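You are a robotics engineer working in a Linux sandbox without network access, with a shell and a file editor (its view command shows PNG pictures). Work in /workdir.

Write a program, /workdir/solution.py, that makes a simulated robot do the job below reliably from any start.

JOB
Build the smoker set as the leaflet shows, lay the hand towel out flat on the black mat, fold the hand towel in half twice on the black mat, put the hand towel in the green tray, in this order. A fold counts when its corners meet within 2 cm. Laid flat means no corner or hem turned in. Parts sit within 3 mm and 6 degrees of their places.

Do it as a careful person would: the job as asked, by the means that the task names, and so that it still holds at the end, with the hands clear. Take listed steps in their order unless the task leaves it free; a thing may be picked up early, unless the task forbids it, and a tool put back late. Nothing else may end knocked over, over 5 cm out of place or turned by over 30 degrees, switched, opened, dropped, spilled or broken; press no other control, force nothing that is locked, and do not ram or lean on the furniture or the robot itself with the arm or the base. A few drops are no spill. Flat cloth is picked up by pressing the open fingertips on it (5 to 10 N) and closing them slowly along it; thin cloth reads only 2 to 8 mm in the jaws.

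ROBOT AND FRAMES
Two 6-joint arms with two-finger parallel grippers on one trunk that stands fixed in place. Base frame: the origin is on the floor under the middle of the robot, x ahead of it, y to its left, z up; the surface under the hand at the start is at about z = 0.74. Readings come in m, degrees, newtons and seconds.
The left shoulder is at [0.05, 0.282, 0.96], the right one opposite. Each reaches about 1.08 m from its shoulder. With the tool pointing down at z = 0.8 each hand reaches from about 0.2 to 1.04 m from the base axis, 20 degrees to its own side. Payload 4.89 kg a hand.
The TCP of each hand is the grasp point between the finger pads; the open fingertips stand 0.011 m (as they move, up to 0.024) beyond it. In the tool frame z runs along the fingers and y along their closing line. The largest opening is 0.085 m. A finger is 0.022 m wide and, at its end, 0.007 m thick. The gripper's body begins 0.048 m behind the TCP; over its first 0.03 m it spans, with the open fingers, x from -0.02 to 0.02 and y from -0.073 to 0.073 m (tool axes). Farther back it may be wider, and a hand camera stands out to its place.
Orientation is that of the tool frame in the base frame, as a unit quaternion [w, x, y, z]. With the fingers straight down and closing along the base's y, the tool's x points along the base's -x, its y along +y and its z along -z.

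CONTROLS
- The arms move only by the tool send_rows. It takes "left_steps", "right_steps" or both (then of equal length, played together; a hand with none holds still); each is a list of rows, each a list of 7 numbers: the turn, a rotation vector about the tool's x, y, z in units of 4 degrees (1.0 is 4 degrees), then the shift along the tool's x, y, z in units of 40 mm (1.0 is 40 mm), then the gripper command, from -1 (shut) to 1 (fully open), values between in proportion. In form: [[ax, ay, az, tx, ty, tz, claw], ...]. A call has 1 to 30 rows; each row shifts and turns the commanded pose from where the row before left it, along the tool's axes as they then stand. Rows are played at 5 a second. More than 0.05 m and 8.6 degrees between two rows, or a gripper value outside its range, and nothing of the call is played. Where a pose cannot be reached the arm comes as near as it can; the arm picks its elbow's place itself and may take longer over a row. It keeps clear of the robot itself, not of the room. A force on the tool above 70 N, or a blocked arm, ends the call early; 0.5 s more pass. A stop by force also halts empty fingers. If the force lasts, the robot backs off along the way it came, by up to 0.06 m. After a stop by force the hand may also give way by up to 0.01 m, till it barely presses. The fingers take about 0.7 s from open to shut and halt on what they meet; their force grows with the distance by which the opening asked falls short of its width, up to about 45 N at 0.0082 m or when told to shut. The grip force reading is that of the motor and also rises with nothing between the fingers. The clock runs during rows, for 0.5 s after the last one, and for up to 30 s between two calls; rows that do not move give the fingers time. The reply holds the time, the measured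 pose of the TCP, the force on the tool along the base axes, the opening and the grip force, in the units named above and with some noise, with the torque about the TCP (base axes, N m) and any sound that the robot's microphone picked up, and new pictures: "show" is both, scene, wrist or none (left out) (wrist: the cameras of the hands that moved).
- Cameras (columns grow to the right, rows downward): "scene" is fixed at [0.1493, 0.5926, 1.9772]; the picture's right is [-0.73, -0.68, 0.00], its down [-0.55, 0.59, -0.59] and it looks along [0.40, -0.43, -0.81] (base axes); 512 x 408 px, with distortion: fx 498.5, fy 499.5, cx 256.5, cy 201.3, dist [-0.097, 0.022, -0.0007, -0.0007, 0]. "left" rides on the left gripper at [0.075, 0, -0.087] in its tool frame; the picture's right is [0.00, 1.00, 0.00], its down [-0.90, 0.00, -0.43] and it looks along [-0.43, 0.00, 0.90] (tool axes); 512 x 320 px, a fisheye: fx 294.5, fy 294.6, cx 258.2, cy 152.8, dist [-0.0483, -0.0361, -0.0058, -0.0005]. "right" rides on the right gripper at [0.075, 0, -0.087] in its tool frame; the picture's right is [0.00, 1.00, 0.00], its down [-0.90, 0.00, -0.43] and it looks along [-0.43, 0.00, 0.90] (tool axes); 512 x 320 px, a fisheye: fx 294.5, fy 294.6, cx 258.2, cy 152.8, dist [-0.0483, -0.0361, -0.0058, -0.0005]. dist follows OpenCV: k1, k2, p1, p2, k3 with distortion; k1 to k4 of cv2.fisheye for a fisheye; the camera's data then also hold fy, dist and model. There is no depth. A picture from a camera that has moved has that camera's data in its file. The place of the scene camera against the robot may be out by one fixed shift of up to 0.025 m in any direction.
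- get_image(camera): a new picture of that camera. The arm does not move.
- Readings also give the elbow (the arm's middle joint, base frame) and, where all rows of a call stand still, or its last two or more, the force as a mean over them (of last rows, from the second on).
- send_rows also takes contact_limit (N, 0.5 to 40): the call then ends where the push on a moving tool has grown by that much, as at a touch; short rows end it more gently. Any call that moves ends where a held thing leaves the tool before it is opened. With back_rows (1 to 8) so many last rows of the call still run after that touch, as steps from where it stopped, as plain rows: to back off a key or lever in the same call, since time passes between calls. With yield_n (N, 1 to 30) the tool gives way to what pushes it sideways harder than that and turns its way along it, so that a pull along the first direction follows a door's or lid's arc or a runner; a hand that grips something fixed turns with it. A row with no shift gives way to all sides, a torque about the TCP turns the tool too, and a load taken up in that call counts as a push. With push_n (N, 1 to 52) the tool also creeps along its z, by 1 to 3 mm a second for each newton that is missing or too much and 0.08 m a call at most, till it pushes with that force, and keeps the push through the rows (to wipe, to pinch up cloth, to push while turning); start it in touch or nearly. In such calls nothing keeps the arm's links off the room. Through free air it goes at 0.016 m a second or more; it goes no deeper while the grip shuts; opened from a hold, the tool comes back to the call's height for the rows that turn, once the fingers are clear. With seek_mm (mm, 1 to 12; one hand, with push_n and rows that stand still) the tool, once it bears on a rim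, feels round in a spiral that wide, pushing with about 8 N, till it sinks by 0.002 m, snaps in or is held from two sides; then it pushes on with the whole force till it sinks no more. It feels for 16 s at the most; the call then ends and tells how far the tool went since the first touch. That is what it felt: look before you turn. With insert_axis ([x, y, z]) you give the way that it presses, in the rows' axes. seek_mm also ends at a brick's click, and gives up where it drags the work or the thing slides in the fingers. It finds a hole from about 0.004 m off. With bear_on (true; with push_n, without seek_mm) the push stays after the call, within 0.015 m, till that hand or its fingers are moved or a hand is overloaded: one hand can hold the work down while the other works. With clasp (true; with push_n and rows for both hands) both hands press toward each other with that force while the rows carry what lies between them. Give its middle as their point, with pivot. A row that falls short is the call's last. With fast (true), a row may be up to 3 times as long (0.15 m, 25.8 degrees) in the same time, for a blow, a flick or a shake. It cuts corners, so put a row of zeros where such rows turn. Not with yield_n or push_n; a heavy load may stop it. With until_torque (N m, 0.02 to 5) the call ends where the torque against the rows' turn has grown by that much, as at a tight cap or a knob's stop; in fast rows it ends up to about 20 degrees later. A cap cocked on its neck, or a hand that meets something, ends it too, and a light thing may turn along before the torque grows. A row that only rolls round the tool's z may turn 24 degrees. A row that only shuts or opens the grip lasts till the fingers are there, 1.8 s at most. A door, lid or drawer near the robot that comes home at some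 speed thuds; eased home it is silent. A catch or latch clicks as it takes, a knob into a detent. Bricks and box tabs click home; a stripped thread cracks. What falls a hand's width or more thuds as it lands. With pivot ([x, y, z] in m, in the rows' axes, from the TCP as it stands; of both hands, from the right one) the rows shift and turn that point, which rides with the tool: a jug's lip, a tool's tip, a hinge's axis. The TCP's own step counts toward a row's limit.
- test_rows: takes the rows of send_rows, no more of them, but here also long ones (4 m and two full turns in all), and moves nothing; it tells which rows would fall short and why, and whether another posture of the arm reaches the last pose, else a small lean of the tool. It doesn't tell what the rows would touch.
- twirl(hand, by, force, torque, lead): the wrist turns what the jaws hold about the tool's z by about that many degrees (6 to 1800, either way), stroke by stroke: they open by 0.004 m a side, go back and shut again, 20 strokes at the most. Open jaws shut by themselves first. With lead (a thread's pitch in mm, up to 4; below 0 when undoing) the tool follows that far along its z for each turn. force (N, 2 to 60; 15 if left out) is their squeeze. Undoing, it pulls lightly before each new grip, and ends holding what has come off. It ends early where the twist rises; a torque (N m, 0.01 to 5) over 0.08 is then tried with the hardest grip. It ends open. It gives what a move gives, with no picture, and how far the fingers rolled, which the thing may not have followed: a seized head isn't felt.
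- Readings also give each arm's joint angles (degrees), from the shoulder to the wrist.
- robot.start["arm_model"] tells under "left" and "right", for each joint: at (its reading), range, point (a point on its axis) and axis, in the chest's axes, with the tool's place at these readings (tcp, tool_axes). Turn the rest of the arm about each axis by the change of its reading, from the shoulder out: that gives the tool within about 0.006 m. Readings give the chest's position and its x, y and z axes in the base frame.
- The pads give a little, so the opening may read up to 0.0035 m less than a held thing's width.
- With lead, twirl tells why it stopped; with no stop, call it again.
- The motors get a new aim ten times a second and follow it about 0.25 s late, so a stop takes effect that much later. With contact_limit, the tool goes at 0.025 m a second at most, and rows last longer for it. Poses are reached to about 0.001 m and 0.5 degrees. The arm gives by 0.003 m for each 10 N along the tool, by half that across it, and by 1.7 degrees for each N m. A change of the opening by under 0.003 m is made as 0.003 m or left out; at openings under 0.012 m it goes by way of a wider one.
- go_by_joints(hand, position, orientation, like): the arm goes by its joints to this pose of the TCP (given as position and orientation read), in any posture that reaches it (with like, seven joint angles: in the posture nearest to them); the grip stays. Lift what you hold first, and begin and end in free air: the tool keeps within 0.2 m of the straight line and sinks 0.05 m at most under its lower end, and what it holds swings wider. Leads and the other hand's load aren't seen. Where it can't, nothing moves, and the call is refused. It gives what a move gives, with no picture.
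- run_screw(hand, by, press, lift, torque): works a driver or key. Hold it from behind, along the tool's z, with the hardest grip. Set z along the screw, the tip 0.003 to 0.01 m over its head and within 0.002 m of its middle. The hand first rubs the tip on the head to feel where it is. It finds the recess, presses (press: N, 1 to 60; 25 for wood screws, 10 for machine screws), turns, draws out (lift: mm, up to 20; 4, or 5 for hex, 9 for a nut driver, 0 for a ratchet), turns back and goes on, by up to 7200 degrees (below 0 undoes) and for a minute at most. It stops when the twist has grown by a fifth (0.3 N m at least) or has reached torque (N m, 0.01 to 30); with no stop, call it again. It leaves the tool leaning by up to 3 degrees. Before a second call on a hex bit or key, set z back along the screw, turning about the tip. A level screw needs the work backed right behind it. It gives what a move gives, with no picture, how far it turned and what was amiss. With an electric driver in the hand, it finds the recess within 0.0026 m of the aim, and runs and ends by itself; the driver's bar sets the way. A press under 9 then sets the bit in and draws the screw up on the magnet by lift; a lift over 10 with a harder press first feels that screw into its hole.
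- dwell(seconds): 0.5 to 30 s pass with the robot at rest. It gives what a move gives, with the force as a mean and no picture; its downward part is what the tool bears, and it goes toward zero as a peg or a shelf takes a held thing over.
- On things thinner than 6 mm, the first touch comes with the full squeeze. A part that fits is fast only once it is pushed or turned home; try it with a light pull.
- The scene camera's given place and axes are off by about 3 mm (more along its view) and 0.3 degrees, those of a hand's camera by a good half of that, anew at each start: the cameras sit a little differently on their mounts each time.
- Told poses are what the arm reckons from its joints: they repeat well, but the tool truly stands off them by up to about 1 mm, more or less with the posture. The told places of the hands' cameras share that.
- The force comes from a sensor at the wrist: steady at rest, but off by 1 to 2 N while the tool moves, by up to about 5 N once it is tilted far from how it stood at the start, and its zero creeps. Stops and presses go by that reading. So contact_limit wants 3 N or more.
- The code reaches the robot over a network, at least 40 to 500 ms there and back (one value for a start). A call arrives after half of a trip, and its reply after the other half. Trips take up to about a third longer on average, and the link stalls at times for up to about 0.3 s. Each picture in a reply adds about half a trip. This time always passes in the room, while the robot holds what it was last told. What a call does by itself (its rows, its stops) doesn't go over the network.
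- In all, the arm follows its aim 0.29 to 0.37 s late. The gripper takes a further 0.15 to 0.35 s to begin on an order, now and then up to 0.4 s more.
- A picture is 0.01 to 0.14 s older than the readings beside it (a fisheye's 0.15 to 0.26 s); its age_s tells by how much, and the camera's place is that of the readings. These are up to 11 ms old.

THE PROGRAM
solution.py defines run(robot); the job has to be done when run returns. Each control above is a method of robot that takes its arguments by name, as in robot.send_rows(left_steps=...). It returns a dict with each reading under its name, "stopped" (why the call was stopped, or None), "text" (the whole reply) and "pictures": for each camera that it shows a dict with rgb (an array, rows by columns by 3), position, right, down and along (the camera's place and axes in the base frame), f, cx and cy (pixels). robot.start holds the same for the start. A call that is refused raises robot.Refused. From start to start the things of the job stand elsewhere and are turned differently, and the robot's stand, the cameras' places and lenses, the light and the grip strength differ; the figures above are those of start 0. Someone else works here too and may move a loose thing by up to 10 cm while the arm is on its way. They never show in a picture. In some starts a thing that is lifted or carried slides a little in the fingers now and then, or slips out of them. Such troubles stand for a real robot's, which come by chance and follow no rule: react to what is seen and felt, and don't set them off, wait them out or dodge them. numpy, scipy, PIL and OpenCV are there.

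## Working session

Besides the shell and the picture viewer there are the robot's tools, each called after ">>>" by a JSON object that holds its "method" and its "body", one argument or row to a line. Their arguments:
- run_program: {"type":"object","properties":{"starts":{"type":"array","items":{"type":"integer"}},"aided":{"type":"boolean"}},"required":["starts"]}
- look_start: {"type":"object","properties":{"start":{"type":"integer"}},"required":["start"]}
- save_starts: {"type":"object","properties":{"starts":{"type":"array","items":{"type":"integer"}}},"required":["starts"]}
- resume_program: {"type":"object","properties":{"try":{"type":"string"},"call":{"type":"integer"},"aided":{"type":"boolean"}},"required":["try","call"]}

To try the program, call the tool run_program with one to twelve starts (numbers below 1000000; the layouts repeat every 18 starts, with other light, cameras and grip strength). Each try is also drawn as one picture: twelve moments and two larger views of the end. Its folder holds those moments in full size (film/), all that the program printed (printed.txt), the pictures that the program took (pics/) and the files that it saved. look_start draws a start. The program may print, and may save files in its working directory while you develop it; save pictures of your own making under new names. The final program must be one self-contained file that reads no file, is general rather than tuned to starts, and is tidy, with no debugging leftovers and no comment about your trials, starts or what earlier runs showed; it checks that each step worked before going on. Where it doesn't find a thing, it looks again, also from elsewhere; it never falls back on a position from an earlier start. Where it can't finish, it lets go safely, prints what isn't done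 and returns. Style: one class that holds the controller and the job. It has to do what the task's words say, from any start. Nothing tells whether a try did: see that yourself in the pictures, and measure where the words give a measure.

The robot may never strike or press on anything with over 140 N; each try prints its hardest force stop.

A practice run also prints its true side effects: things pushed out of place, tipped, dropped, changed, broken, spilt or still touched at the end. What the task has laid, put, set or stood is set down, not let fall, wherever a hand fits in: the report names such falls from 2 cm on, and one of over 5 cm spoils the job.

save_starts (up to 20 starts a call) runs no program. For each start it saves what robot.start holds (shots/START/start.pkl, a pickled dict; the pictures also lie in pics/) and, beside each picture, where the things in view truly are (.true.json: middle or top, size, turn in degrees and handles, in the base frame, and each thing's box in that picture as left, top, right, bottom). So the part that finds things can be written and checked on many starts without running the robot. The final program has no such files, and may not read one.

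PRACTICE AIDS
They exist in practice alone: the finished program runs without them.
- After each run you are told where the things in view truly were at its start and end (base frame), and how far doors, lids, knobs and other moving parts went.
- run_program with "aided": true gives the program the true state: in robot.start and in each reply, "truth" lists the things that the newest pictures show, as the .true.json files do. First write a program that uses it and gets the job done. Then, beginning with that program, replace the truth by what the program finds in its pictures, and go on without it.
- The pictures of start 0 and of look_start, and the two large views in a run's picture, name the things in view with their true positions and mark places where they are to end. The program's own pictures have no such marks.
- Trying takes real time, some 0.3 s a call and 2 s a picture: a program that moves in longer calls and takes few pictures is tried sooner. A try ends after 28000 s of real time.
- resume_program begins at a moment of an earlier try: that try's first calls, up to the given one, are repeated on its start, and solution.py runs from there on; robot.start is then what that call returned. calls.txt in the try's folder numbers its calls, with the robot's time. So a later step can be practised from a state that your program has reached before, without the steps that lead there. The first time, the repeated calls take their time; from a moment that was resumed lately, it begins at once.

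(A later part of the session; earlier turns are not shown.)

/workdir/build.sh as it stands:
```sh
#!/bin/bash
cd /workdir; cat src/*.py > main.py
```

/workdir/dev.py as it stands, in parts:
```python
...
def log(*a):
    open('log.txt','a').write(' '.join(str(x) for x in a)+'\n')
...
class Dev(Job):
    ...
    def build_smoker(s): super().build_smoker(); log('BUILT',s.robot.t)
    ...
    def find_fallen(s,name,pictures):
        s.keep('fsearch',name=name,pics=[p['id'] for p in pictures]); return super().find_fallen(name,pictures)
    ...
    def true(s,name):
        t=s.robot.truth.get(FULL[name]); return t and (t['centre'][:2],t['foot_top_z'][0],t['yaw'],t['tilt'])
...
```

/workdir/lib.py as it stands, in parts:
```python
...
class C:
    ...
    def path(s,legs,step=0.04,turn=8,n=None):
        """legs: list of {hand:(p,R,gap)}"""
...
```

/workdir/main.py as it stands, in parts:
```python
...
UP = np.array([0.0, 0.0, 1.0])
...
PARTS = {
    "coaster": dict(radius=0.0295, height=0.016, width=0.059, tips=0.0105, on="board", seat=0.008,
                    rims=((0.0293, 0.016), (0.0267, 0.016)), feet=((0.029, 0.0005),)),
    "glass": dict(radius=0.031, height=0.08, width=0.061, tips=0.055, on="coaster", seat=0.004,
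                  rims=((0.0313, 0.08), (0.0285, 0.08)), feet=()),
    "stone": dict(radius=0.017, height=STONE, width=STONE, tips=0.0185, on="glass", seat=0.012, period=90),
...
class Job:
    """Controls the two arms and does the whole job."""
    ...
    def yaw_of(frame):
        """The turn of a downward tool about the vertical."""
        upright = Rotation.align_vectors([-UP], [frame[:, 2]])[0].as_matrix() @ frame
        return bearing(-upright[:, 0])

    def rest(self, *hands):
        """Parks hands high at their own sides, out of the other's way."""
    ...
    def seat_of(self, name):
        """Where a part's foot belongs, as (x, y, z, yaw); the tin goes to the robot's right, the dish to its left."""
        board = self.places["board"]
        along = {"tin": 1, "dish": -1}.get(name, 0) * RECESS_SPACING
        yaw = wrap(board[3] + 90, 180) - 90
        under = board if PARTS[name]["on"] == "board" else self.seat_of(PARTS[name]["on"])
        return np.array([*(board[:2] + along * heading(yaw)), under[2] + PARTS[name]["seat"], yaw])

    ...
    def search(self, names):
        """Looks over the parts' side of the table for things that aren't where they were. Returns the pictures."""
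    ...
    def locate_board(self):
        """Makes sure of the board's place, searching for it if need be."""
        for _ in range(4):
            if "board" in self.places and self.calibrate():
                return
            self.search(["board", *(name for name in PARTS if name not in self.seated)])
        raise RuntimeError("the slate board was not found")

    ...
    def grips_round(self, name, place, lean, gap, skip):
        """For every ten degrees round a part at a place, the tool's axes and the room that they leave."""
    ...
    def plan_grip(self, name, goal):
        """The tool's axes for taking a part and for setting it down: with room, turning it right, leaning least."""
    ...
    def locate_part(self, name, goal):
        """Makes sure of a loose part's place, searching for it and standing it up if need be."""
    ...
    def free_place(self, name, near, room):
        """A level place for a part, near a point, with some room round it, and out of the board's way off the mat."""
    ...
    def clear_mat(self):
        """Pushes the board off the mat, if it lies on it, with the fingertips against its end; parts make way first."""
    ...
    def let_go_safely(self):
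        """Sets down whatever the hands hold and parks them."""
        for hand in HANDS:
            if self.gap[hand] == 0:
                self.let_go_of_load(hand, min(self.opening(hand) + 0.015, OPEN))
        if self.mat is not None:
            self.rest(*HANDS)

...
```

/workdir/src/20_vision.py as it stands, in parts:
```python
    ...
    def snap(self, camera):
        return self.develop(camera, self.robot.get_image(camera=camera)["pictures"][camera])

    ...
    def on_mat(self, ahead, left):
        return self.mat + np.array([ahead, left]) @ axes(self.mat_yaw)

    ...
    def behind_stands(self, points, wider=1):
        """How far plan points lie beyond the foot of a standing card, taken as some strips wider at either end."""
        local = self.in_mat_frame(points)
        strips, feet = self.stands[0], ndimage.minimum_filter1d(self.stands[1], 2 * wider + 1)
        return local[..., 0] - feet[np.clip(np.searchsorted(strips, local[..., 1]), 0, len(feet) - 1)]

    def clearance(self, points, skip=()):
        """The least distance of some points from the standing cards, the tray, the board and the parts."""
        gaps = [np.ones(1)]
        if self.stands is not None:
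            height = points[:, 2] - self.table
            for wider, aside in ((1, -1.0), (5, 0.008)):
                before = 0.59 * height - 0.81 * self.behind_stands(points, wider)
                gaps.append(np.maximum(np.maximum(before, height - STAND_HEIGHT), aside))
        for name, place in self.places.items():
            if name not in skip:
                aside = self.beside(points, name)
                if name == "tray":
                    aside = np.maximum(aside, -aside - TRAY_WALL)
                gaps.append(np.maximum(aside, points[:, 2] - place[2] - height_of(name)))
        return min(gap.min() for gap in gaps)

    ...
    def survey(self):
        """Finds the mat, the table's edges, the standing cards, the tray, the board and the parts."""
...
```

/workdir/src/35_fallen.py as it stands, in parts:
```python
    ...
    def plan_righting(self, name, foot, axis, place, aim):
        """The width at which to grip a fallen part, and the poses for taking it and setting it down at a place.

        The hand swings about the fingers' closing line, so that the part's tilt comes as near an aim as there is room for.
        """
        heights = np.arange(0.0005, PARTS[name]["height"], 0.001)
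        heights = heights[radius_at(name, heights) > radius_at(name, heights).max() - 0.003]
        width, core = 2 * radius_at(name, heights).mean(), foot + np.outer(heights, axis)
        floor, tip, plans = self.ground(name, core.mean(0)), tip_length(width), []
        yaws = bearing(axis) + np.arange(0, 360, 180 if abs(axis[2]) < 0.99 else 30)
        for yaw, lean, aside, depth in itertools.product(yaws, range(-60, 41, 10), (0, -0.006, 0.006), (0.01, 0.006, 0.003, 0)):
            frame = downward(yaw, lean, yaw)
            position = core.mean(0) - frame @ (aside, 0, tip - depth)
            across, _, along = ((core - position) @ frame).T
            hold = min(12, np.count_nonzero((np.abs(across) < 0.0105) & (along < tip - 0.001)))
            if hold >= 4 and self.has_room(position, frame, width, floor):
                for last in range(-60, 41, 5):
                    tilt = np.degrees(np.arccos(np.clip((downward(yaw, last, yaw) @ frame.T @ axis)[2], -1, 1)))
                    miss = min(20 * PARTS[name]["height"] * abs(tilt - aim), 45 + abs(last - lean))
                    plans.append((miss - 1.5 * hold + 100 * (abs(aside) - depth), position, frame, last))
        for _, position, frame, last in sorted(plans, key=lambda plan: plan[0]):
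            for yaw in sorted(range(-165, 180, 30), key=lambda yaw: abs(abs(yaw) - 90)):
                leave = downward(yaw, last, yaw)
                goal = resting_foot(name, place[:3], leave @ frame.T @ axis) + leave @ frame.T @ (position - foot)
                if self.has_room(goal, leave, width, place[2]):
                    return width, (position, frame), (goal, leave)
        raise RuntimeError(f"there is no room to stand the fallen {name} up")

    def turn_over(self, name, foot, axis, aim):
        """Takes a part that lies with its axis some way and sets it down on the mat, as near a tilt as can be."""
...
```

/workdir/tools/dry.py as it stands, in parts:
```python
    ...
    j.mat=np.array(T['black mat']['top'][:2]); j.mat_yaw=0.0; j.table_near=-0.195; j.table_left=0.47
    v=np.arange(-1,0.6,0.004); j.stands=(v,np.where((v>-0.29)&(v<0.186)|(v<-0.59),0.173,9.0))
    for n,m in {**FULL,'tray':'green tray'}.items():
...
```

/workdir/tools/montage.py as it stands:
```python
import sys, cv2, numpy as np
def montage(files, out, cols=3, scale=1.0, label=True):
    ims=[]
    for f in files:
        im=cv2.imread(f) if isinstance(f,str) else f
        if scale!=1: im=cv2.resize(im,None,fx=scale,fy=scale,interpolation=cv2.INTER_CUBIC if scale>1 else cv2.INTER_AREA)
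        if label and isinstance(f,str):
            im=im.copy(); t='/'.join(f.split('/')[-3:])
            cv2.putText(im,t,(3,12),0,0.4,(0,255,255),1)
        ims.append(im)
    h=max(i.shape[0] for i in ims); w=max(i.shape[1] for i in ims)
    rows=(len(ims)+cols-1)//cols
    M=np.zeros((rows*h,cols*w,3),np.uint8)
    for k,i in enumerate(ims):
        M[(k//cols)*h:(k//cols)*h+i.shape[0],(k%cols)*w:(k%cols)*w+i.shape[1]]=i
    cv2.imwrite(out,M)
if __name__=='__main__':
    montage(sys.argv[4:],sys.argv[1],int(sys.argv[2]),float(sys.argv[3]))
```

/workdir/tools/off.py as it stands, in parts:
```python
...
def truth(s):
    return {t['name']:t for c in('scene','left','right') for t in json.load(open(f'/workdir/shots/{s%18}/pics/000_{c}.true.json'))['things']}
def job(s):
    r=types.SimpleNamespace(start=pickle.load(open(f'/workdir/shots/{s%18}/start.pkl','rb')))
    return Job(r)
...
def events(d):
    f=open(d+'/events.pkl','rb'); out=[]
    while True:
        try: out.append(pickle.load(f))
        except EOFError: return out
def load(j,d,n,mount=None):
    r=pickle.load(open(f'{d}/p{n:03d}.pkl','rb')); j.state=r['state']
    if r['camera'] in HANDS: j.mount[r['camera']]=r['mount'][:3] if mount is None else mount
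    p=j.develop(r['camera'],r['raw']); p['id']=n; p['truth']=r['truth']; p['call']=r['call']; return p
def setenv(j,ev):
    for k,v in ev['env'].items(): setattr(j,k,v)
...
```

```bash
cd /workdir; python3 - <<'E'
def sub(f,a,b,n=1):
    s=open(f).read(); assert s.count(a)>=1,(f,a); assert n==0 or s.count(a)==n,(f,a,s.count(a)); open(f,'w').write(s.replace(a,b))
V='src/20_vision.py'
sub(V,'''            for wider, aside in ((1, -1.0), (5, 0.008)):''','''            for wider, aside in ((-3, -1.0), (0, -0.003), (4, 0.008)):''')
sub(V,'''        strips, feet = self.stands[0], ndimage.minimum_filter1d(self.stands[1], 2 * wider + 1)
''','''        strips, feet = self.stands
        feet = (ndimage.minimum_filter1d if wider > 0 else ndimage.maximum_filter1d)(feet, 2 * abs(wider) + 1)
''')
sub('src/35_fallen.py','''        raise RuntimeError(f"there is no room to stand the fallen {name} up")''','''        raise RuntimeError(f"there is no room to take the fallen {name}")''')
sub('tools/dry.py','(v>-0.29)','(v>-0.298)')
E
./build.sh; cd tools; (NOTOWEL=1 python3 dry.py 5 16 > /tmp/d1.txt 2>&1 &  NOTOWEL=1 python3 dry.py 12 > /tmp/d2.txt 2>&1; wait); cat /tmp/d1.txt /tmp/d2.txt | grep -v '^$' | cut -c1-330
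cd ..; cat > solution.py <<'E'
import sys; sys.path.insert(0,'/workdir')
from dev import *
def tip(j,name,aim,wood):
    j.locate_part(name,j.seat_of(name)); p=j.places.pop(name)
    def put(foot,axis,aim,wood):
        if wood:
            j.free_place=lambda n,near,room:Job.free_place(j,n,j.on_mat(j.rng.uniform(-0.1,0.05),j.rng.uniform(-0.5,-0.25)),0.07)
            try: return j.turn_over(name,foot,axis,aim)
            except RuntimeError: log('NOWOOD')
            finally: del j.free_place
        j.turn_over(name,foot,axis,aim)
    log('TIPPING',name,aim,wood); put(p[:3],UP,min(aim,95),wood and aim<100)
    if aim>100:
        j.places.pop(name,None); f=j.find_fallen(name,j.search([n for n in PARTS if n!=name])); log('MID',j.true(name))
        if f is not None: put(*f,aim,wood)
    j.places.pop(name,None); j.snap('right'); log('TIPPED',name,j.true(name))
def run(robot):
    t0=time.time(); j=Dev(robot)
    try:
        j.survey(); j.rest('left'); j.locate_board(); j.clear_mat()
        cases=[('basket',[69,90,180][j.rng.integers(3)]),[('glass',85),('lid',134),('tin',89),('top',125)][j.rng.integers(4)],[('glass',85),('lid',90),('top',180),('dish',81),('coaster',180),('basket',180)][j.rng.integers(6)]]
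        lost=[]
        for name,aim in cases:
            if name in lost or time.time()>t0+25*60: continue
            try:
                tip(j,name,aim,j.rng.random()<0.7); j.locate_part(name,j.seat_of(name)); log('RECOVERED',name,j.true(name),j.robot.t)
            except RuntimeError as e:
                log('LOST',name,e,j.true(name)); j.let_go_safely(); break
        else: j.build_smoker()
    except Exception:
        log(traceback.format_exc()); print(traceback.format_exc()[-200:])
E
```

```text
== 5 coaster -20 0 glass 0 0 stone -33 0 top 0 0 basket 10 0 lid 10 0 <-119 0.08><0 0.08><119 0.08>tin -123 0 dish -30 0 sim 429 cpu 4
{}
== 16 coaster 60 0 glass 30 0 stone 55 0 top 30 0 basket 40 0 lid 50 0 <-119 0.08><0 0.08><119 0.08>tin -34 0 dish 20 -18 sim 401 cpu 4
{}
== 12 coaster -20 0 glass 0 0 stone -33 0 top -10 0 basket 0 0 lid 0 0 <-119 0.08><0 0.08><119 0.08>tin -115 0 t.width=PARTS[name]['width']; super().place_part(name); s.stage='push'
                                                                              ~~~~~~~~~~~~~~~~~~^^^^^^
  File "/workdir/main.py", line 1107, in place_part
    grip, yaw = self.pick_up(name, self.seat_of(name))
                ~~~~~~~~~~~~^^^^^^^^^^^^^^^^^^^^^^^^^^
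  File "/workdir/main.py", line 1095, in pick_up
    raise RuntimeError(f"there is no room to handle the {name}")
RuntimeError: there is no room to handle the dish
sim 376 {}
```

```bash
cd /workdir/tools; grep -n "PLAN dish\|PLAN tin" ../runs/013_start66/log.txt ../runs/011_start30/log.txt ../runs/013_start59/log.txt | cut -c1-150; cat > /tmp/r.py <<'E'
import sys; sys.path.insert(0,'/workdir/tools')
from off import *
d='/workdir/runs/013_start66'; j=job(0); e=events(d)[0]; setenv(j,e); j.places=pickle.load(open(d+'/p060.pkl','rb'))['places']; j.seated=[n for n in PARTS if n!='dish']
st,ft=j.stands; k=np.flatnonzero(ft<5); print(j.mat,j.mat_yaw,st[k[np.flatnonzero(np.diff(k)>1)+1]],j.places['board'],j.seat_of('dish'),truth(12)['black mat'])
for end in(-0.27,-0.28,-0.285,-0.29,-0.3):
    j.stands=(st,np.where((st>end)&(st<0.18),0.173,9.0)); out=[]
    for lean in(0,6,-6,12,-12,-18,18):
        fr,r=j.grips_round('dish',j.seat_of('dish'),lean,0.061,['dish','board']); out.append('%d:%d@%d'%(lean,r.max()*1000,j.yaw_of(fr[r.argmax()])))
    print(end,out)
E
python3 /tmp/r.py
```

```text
../runs/013_start66/log.txt:186:PLAN tin [(140, 0.0), (-19, 0.0)]
../runs/013_start66/log.txt:199:PLAN tin [(-133, 0.0), (-19, 0.0)]
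../runs/013_start66/log.txt:221:PLAN dish [(-20, 0.0), (-149, 0.0)]
../runs/013_start66/log.txt:227:PLAN dish [(-20, 0.0), (-149, 0.0)]
../runs/011_start30/log.txt:186:PLAN tin [(140, 0.0), (-19, 0.0)]
../runs/011_start30/log.txt:199:PLAN tin [(-135, 0.0), (-19, 0.0)]
../runs/011_start30/log.txt:221:PLAN dish [(-20, 0.0), (-149, 0.0)]
../runs/011_start30/log.txt:227:PLAN dish [(-20, 0.0), (-149, 0.0)]
../runs/011_start30/log.txt:252:PLAN dish [(-20, 0.0), (-149, 0.0)]
../runs/011_start30/log.txt:259:PLAN dish [(-20, 0.0), (-149, 0.0)]
../runs/013_start59/log.txt:202:PLAN tin [(-140, 0.0), (-144, 0.0)]
../runs/013_start59/log.txt:215:PLAN tin [(-43, 0.0), (-144, 0.0)]
../runs/013_start59/log.txt:238:PLAN dish [(-30, 0.0), (5, 0.0)]
../runs/013_start59/log.txt:245:PLAN dish [(-30, 0.0), (5, 0.0)]
../runs/013_start59/log.txt:267:PLAN dish [(5, 0.0), (6, 0.0)]
[0.65225 0.04475] -0.25 [-0.288] [ 0.88405821 -0.35278819  0.74       20.925     ] [   0.95980957   -0.32382368    0.748      -159.075     ] {'name': 'black mat', 'top': [0.655, 0.045, 0.742], 'size': [0.356, 0.336], 'yaw': -90.0}
-0.27 ['0:2@-129', '6:-5@-19', '-6:-4@-119', '12:-8@-19', '-12:-9@-119', '-18:-16@-119', '18:-15@-19']
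-0.28 ['0:1@-139', '6:-5@-19', '-6:-4@-119', '12:-8@-19', '-12:-9@-119', '-18:-16@-119', '18:-15@-19']
-0.285 ['0:1@-149', '6:-5@-19', '-6:-4@-119', '12:-8@-19', '-12:-9@-119', '-18:-16@-119', '18:-15@-19']
-0.29 ['0:1@-149', '6:-5@-19', '-6:-4@-119', '12:-8@-19', '-12:-9@-119', '-18:-16@-119', '18:-15@-19']
-0.3 ['0:-3@70', '6:-5@-19', '-6:-4@-139', '12:-9@60', '-12:-9@-119', '-18:-16@-119', '18:-16@60']
```

```bash
cd /workdir/tools; cat >> /tmp/r.py <<'E'
print(j.places['dish'],truth(12)[FULL['dish']]['centre'])
for end in(-0.29,-0.298,-0.305):
  for foot in (0.173,0.165):
    j.stands=(st,np.where((st>end)&(st<0.18)|(st<-0.59),foot,9.0))
    print(end,foot,j.plan_grip('dish',j.seat_of('dish')) is not None,[int(1000*j.grips_round('dish',p,0,g,['dish','board'])[1].max()) for p,g in((j.places['dish'],0.067),(j.seat_of('dish'),0.061))])
E
python3 /tmp/r.py | tail -7
```

```text
[ 0.75080954 -0.49975866  0.74        0.        ] [0.753, -0.5, 0.754]
-0.29 0.173 True [19, 1]
-0.29 0.165 True [19, 1]
-0.298 0.173 True [19, -3]
-0.298 0.165 True [19, -3]
-0.305 0.173 True [19, -3]
-0.305 0.165 True [19, -3]
```

```bash
cd /workdir; sed -i 's/((-3, -1.0), (0, -0.003), (4, 0.008))/((-3, -1.0), (0, -0.001), (4, 0.008))/' src/20_vision.py; ./build.sh; cd tools; NOTOWEL=1 python3 dry.py 12 | cut -c1-300
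```

```text
== 12 coaster -20 0 glass 0 0 stone -33 0 top -10 0 basket 0 0 lid 0 0 <-119 0.08><0 0.08><119 0.08>tin -115 0 dish -20 0 sim 412 cpu 5
{}
```

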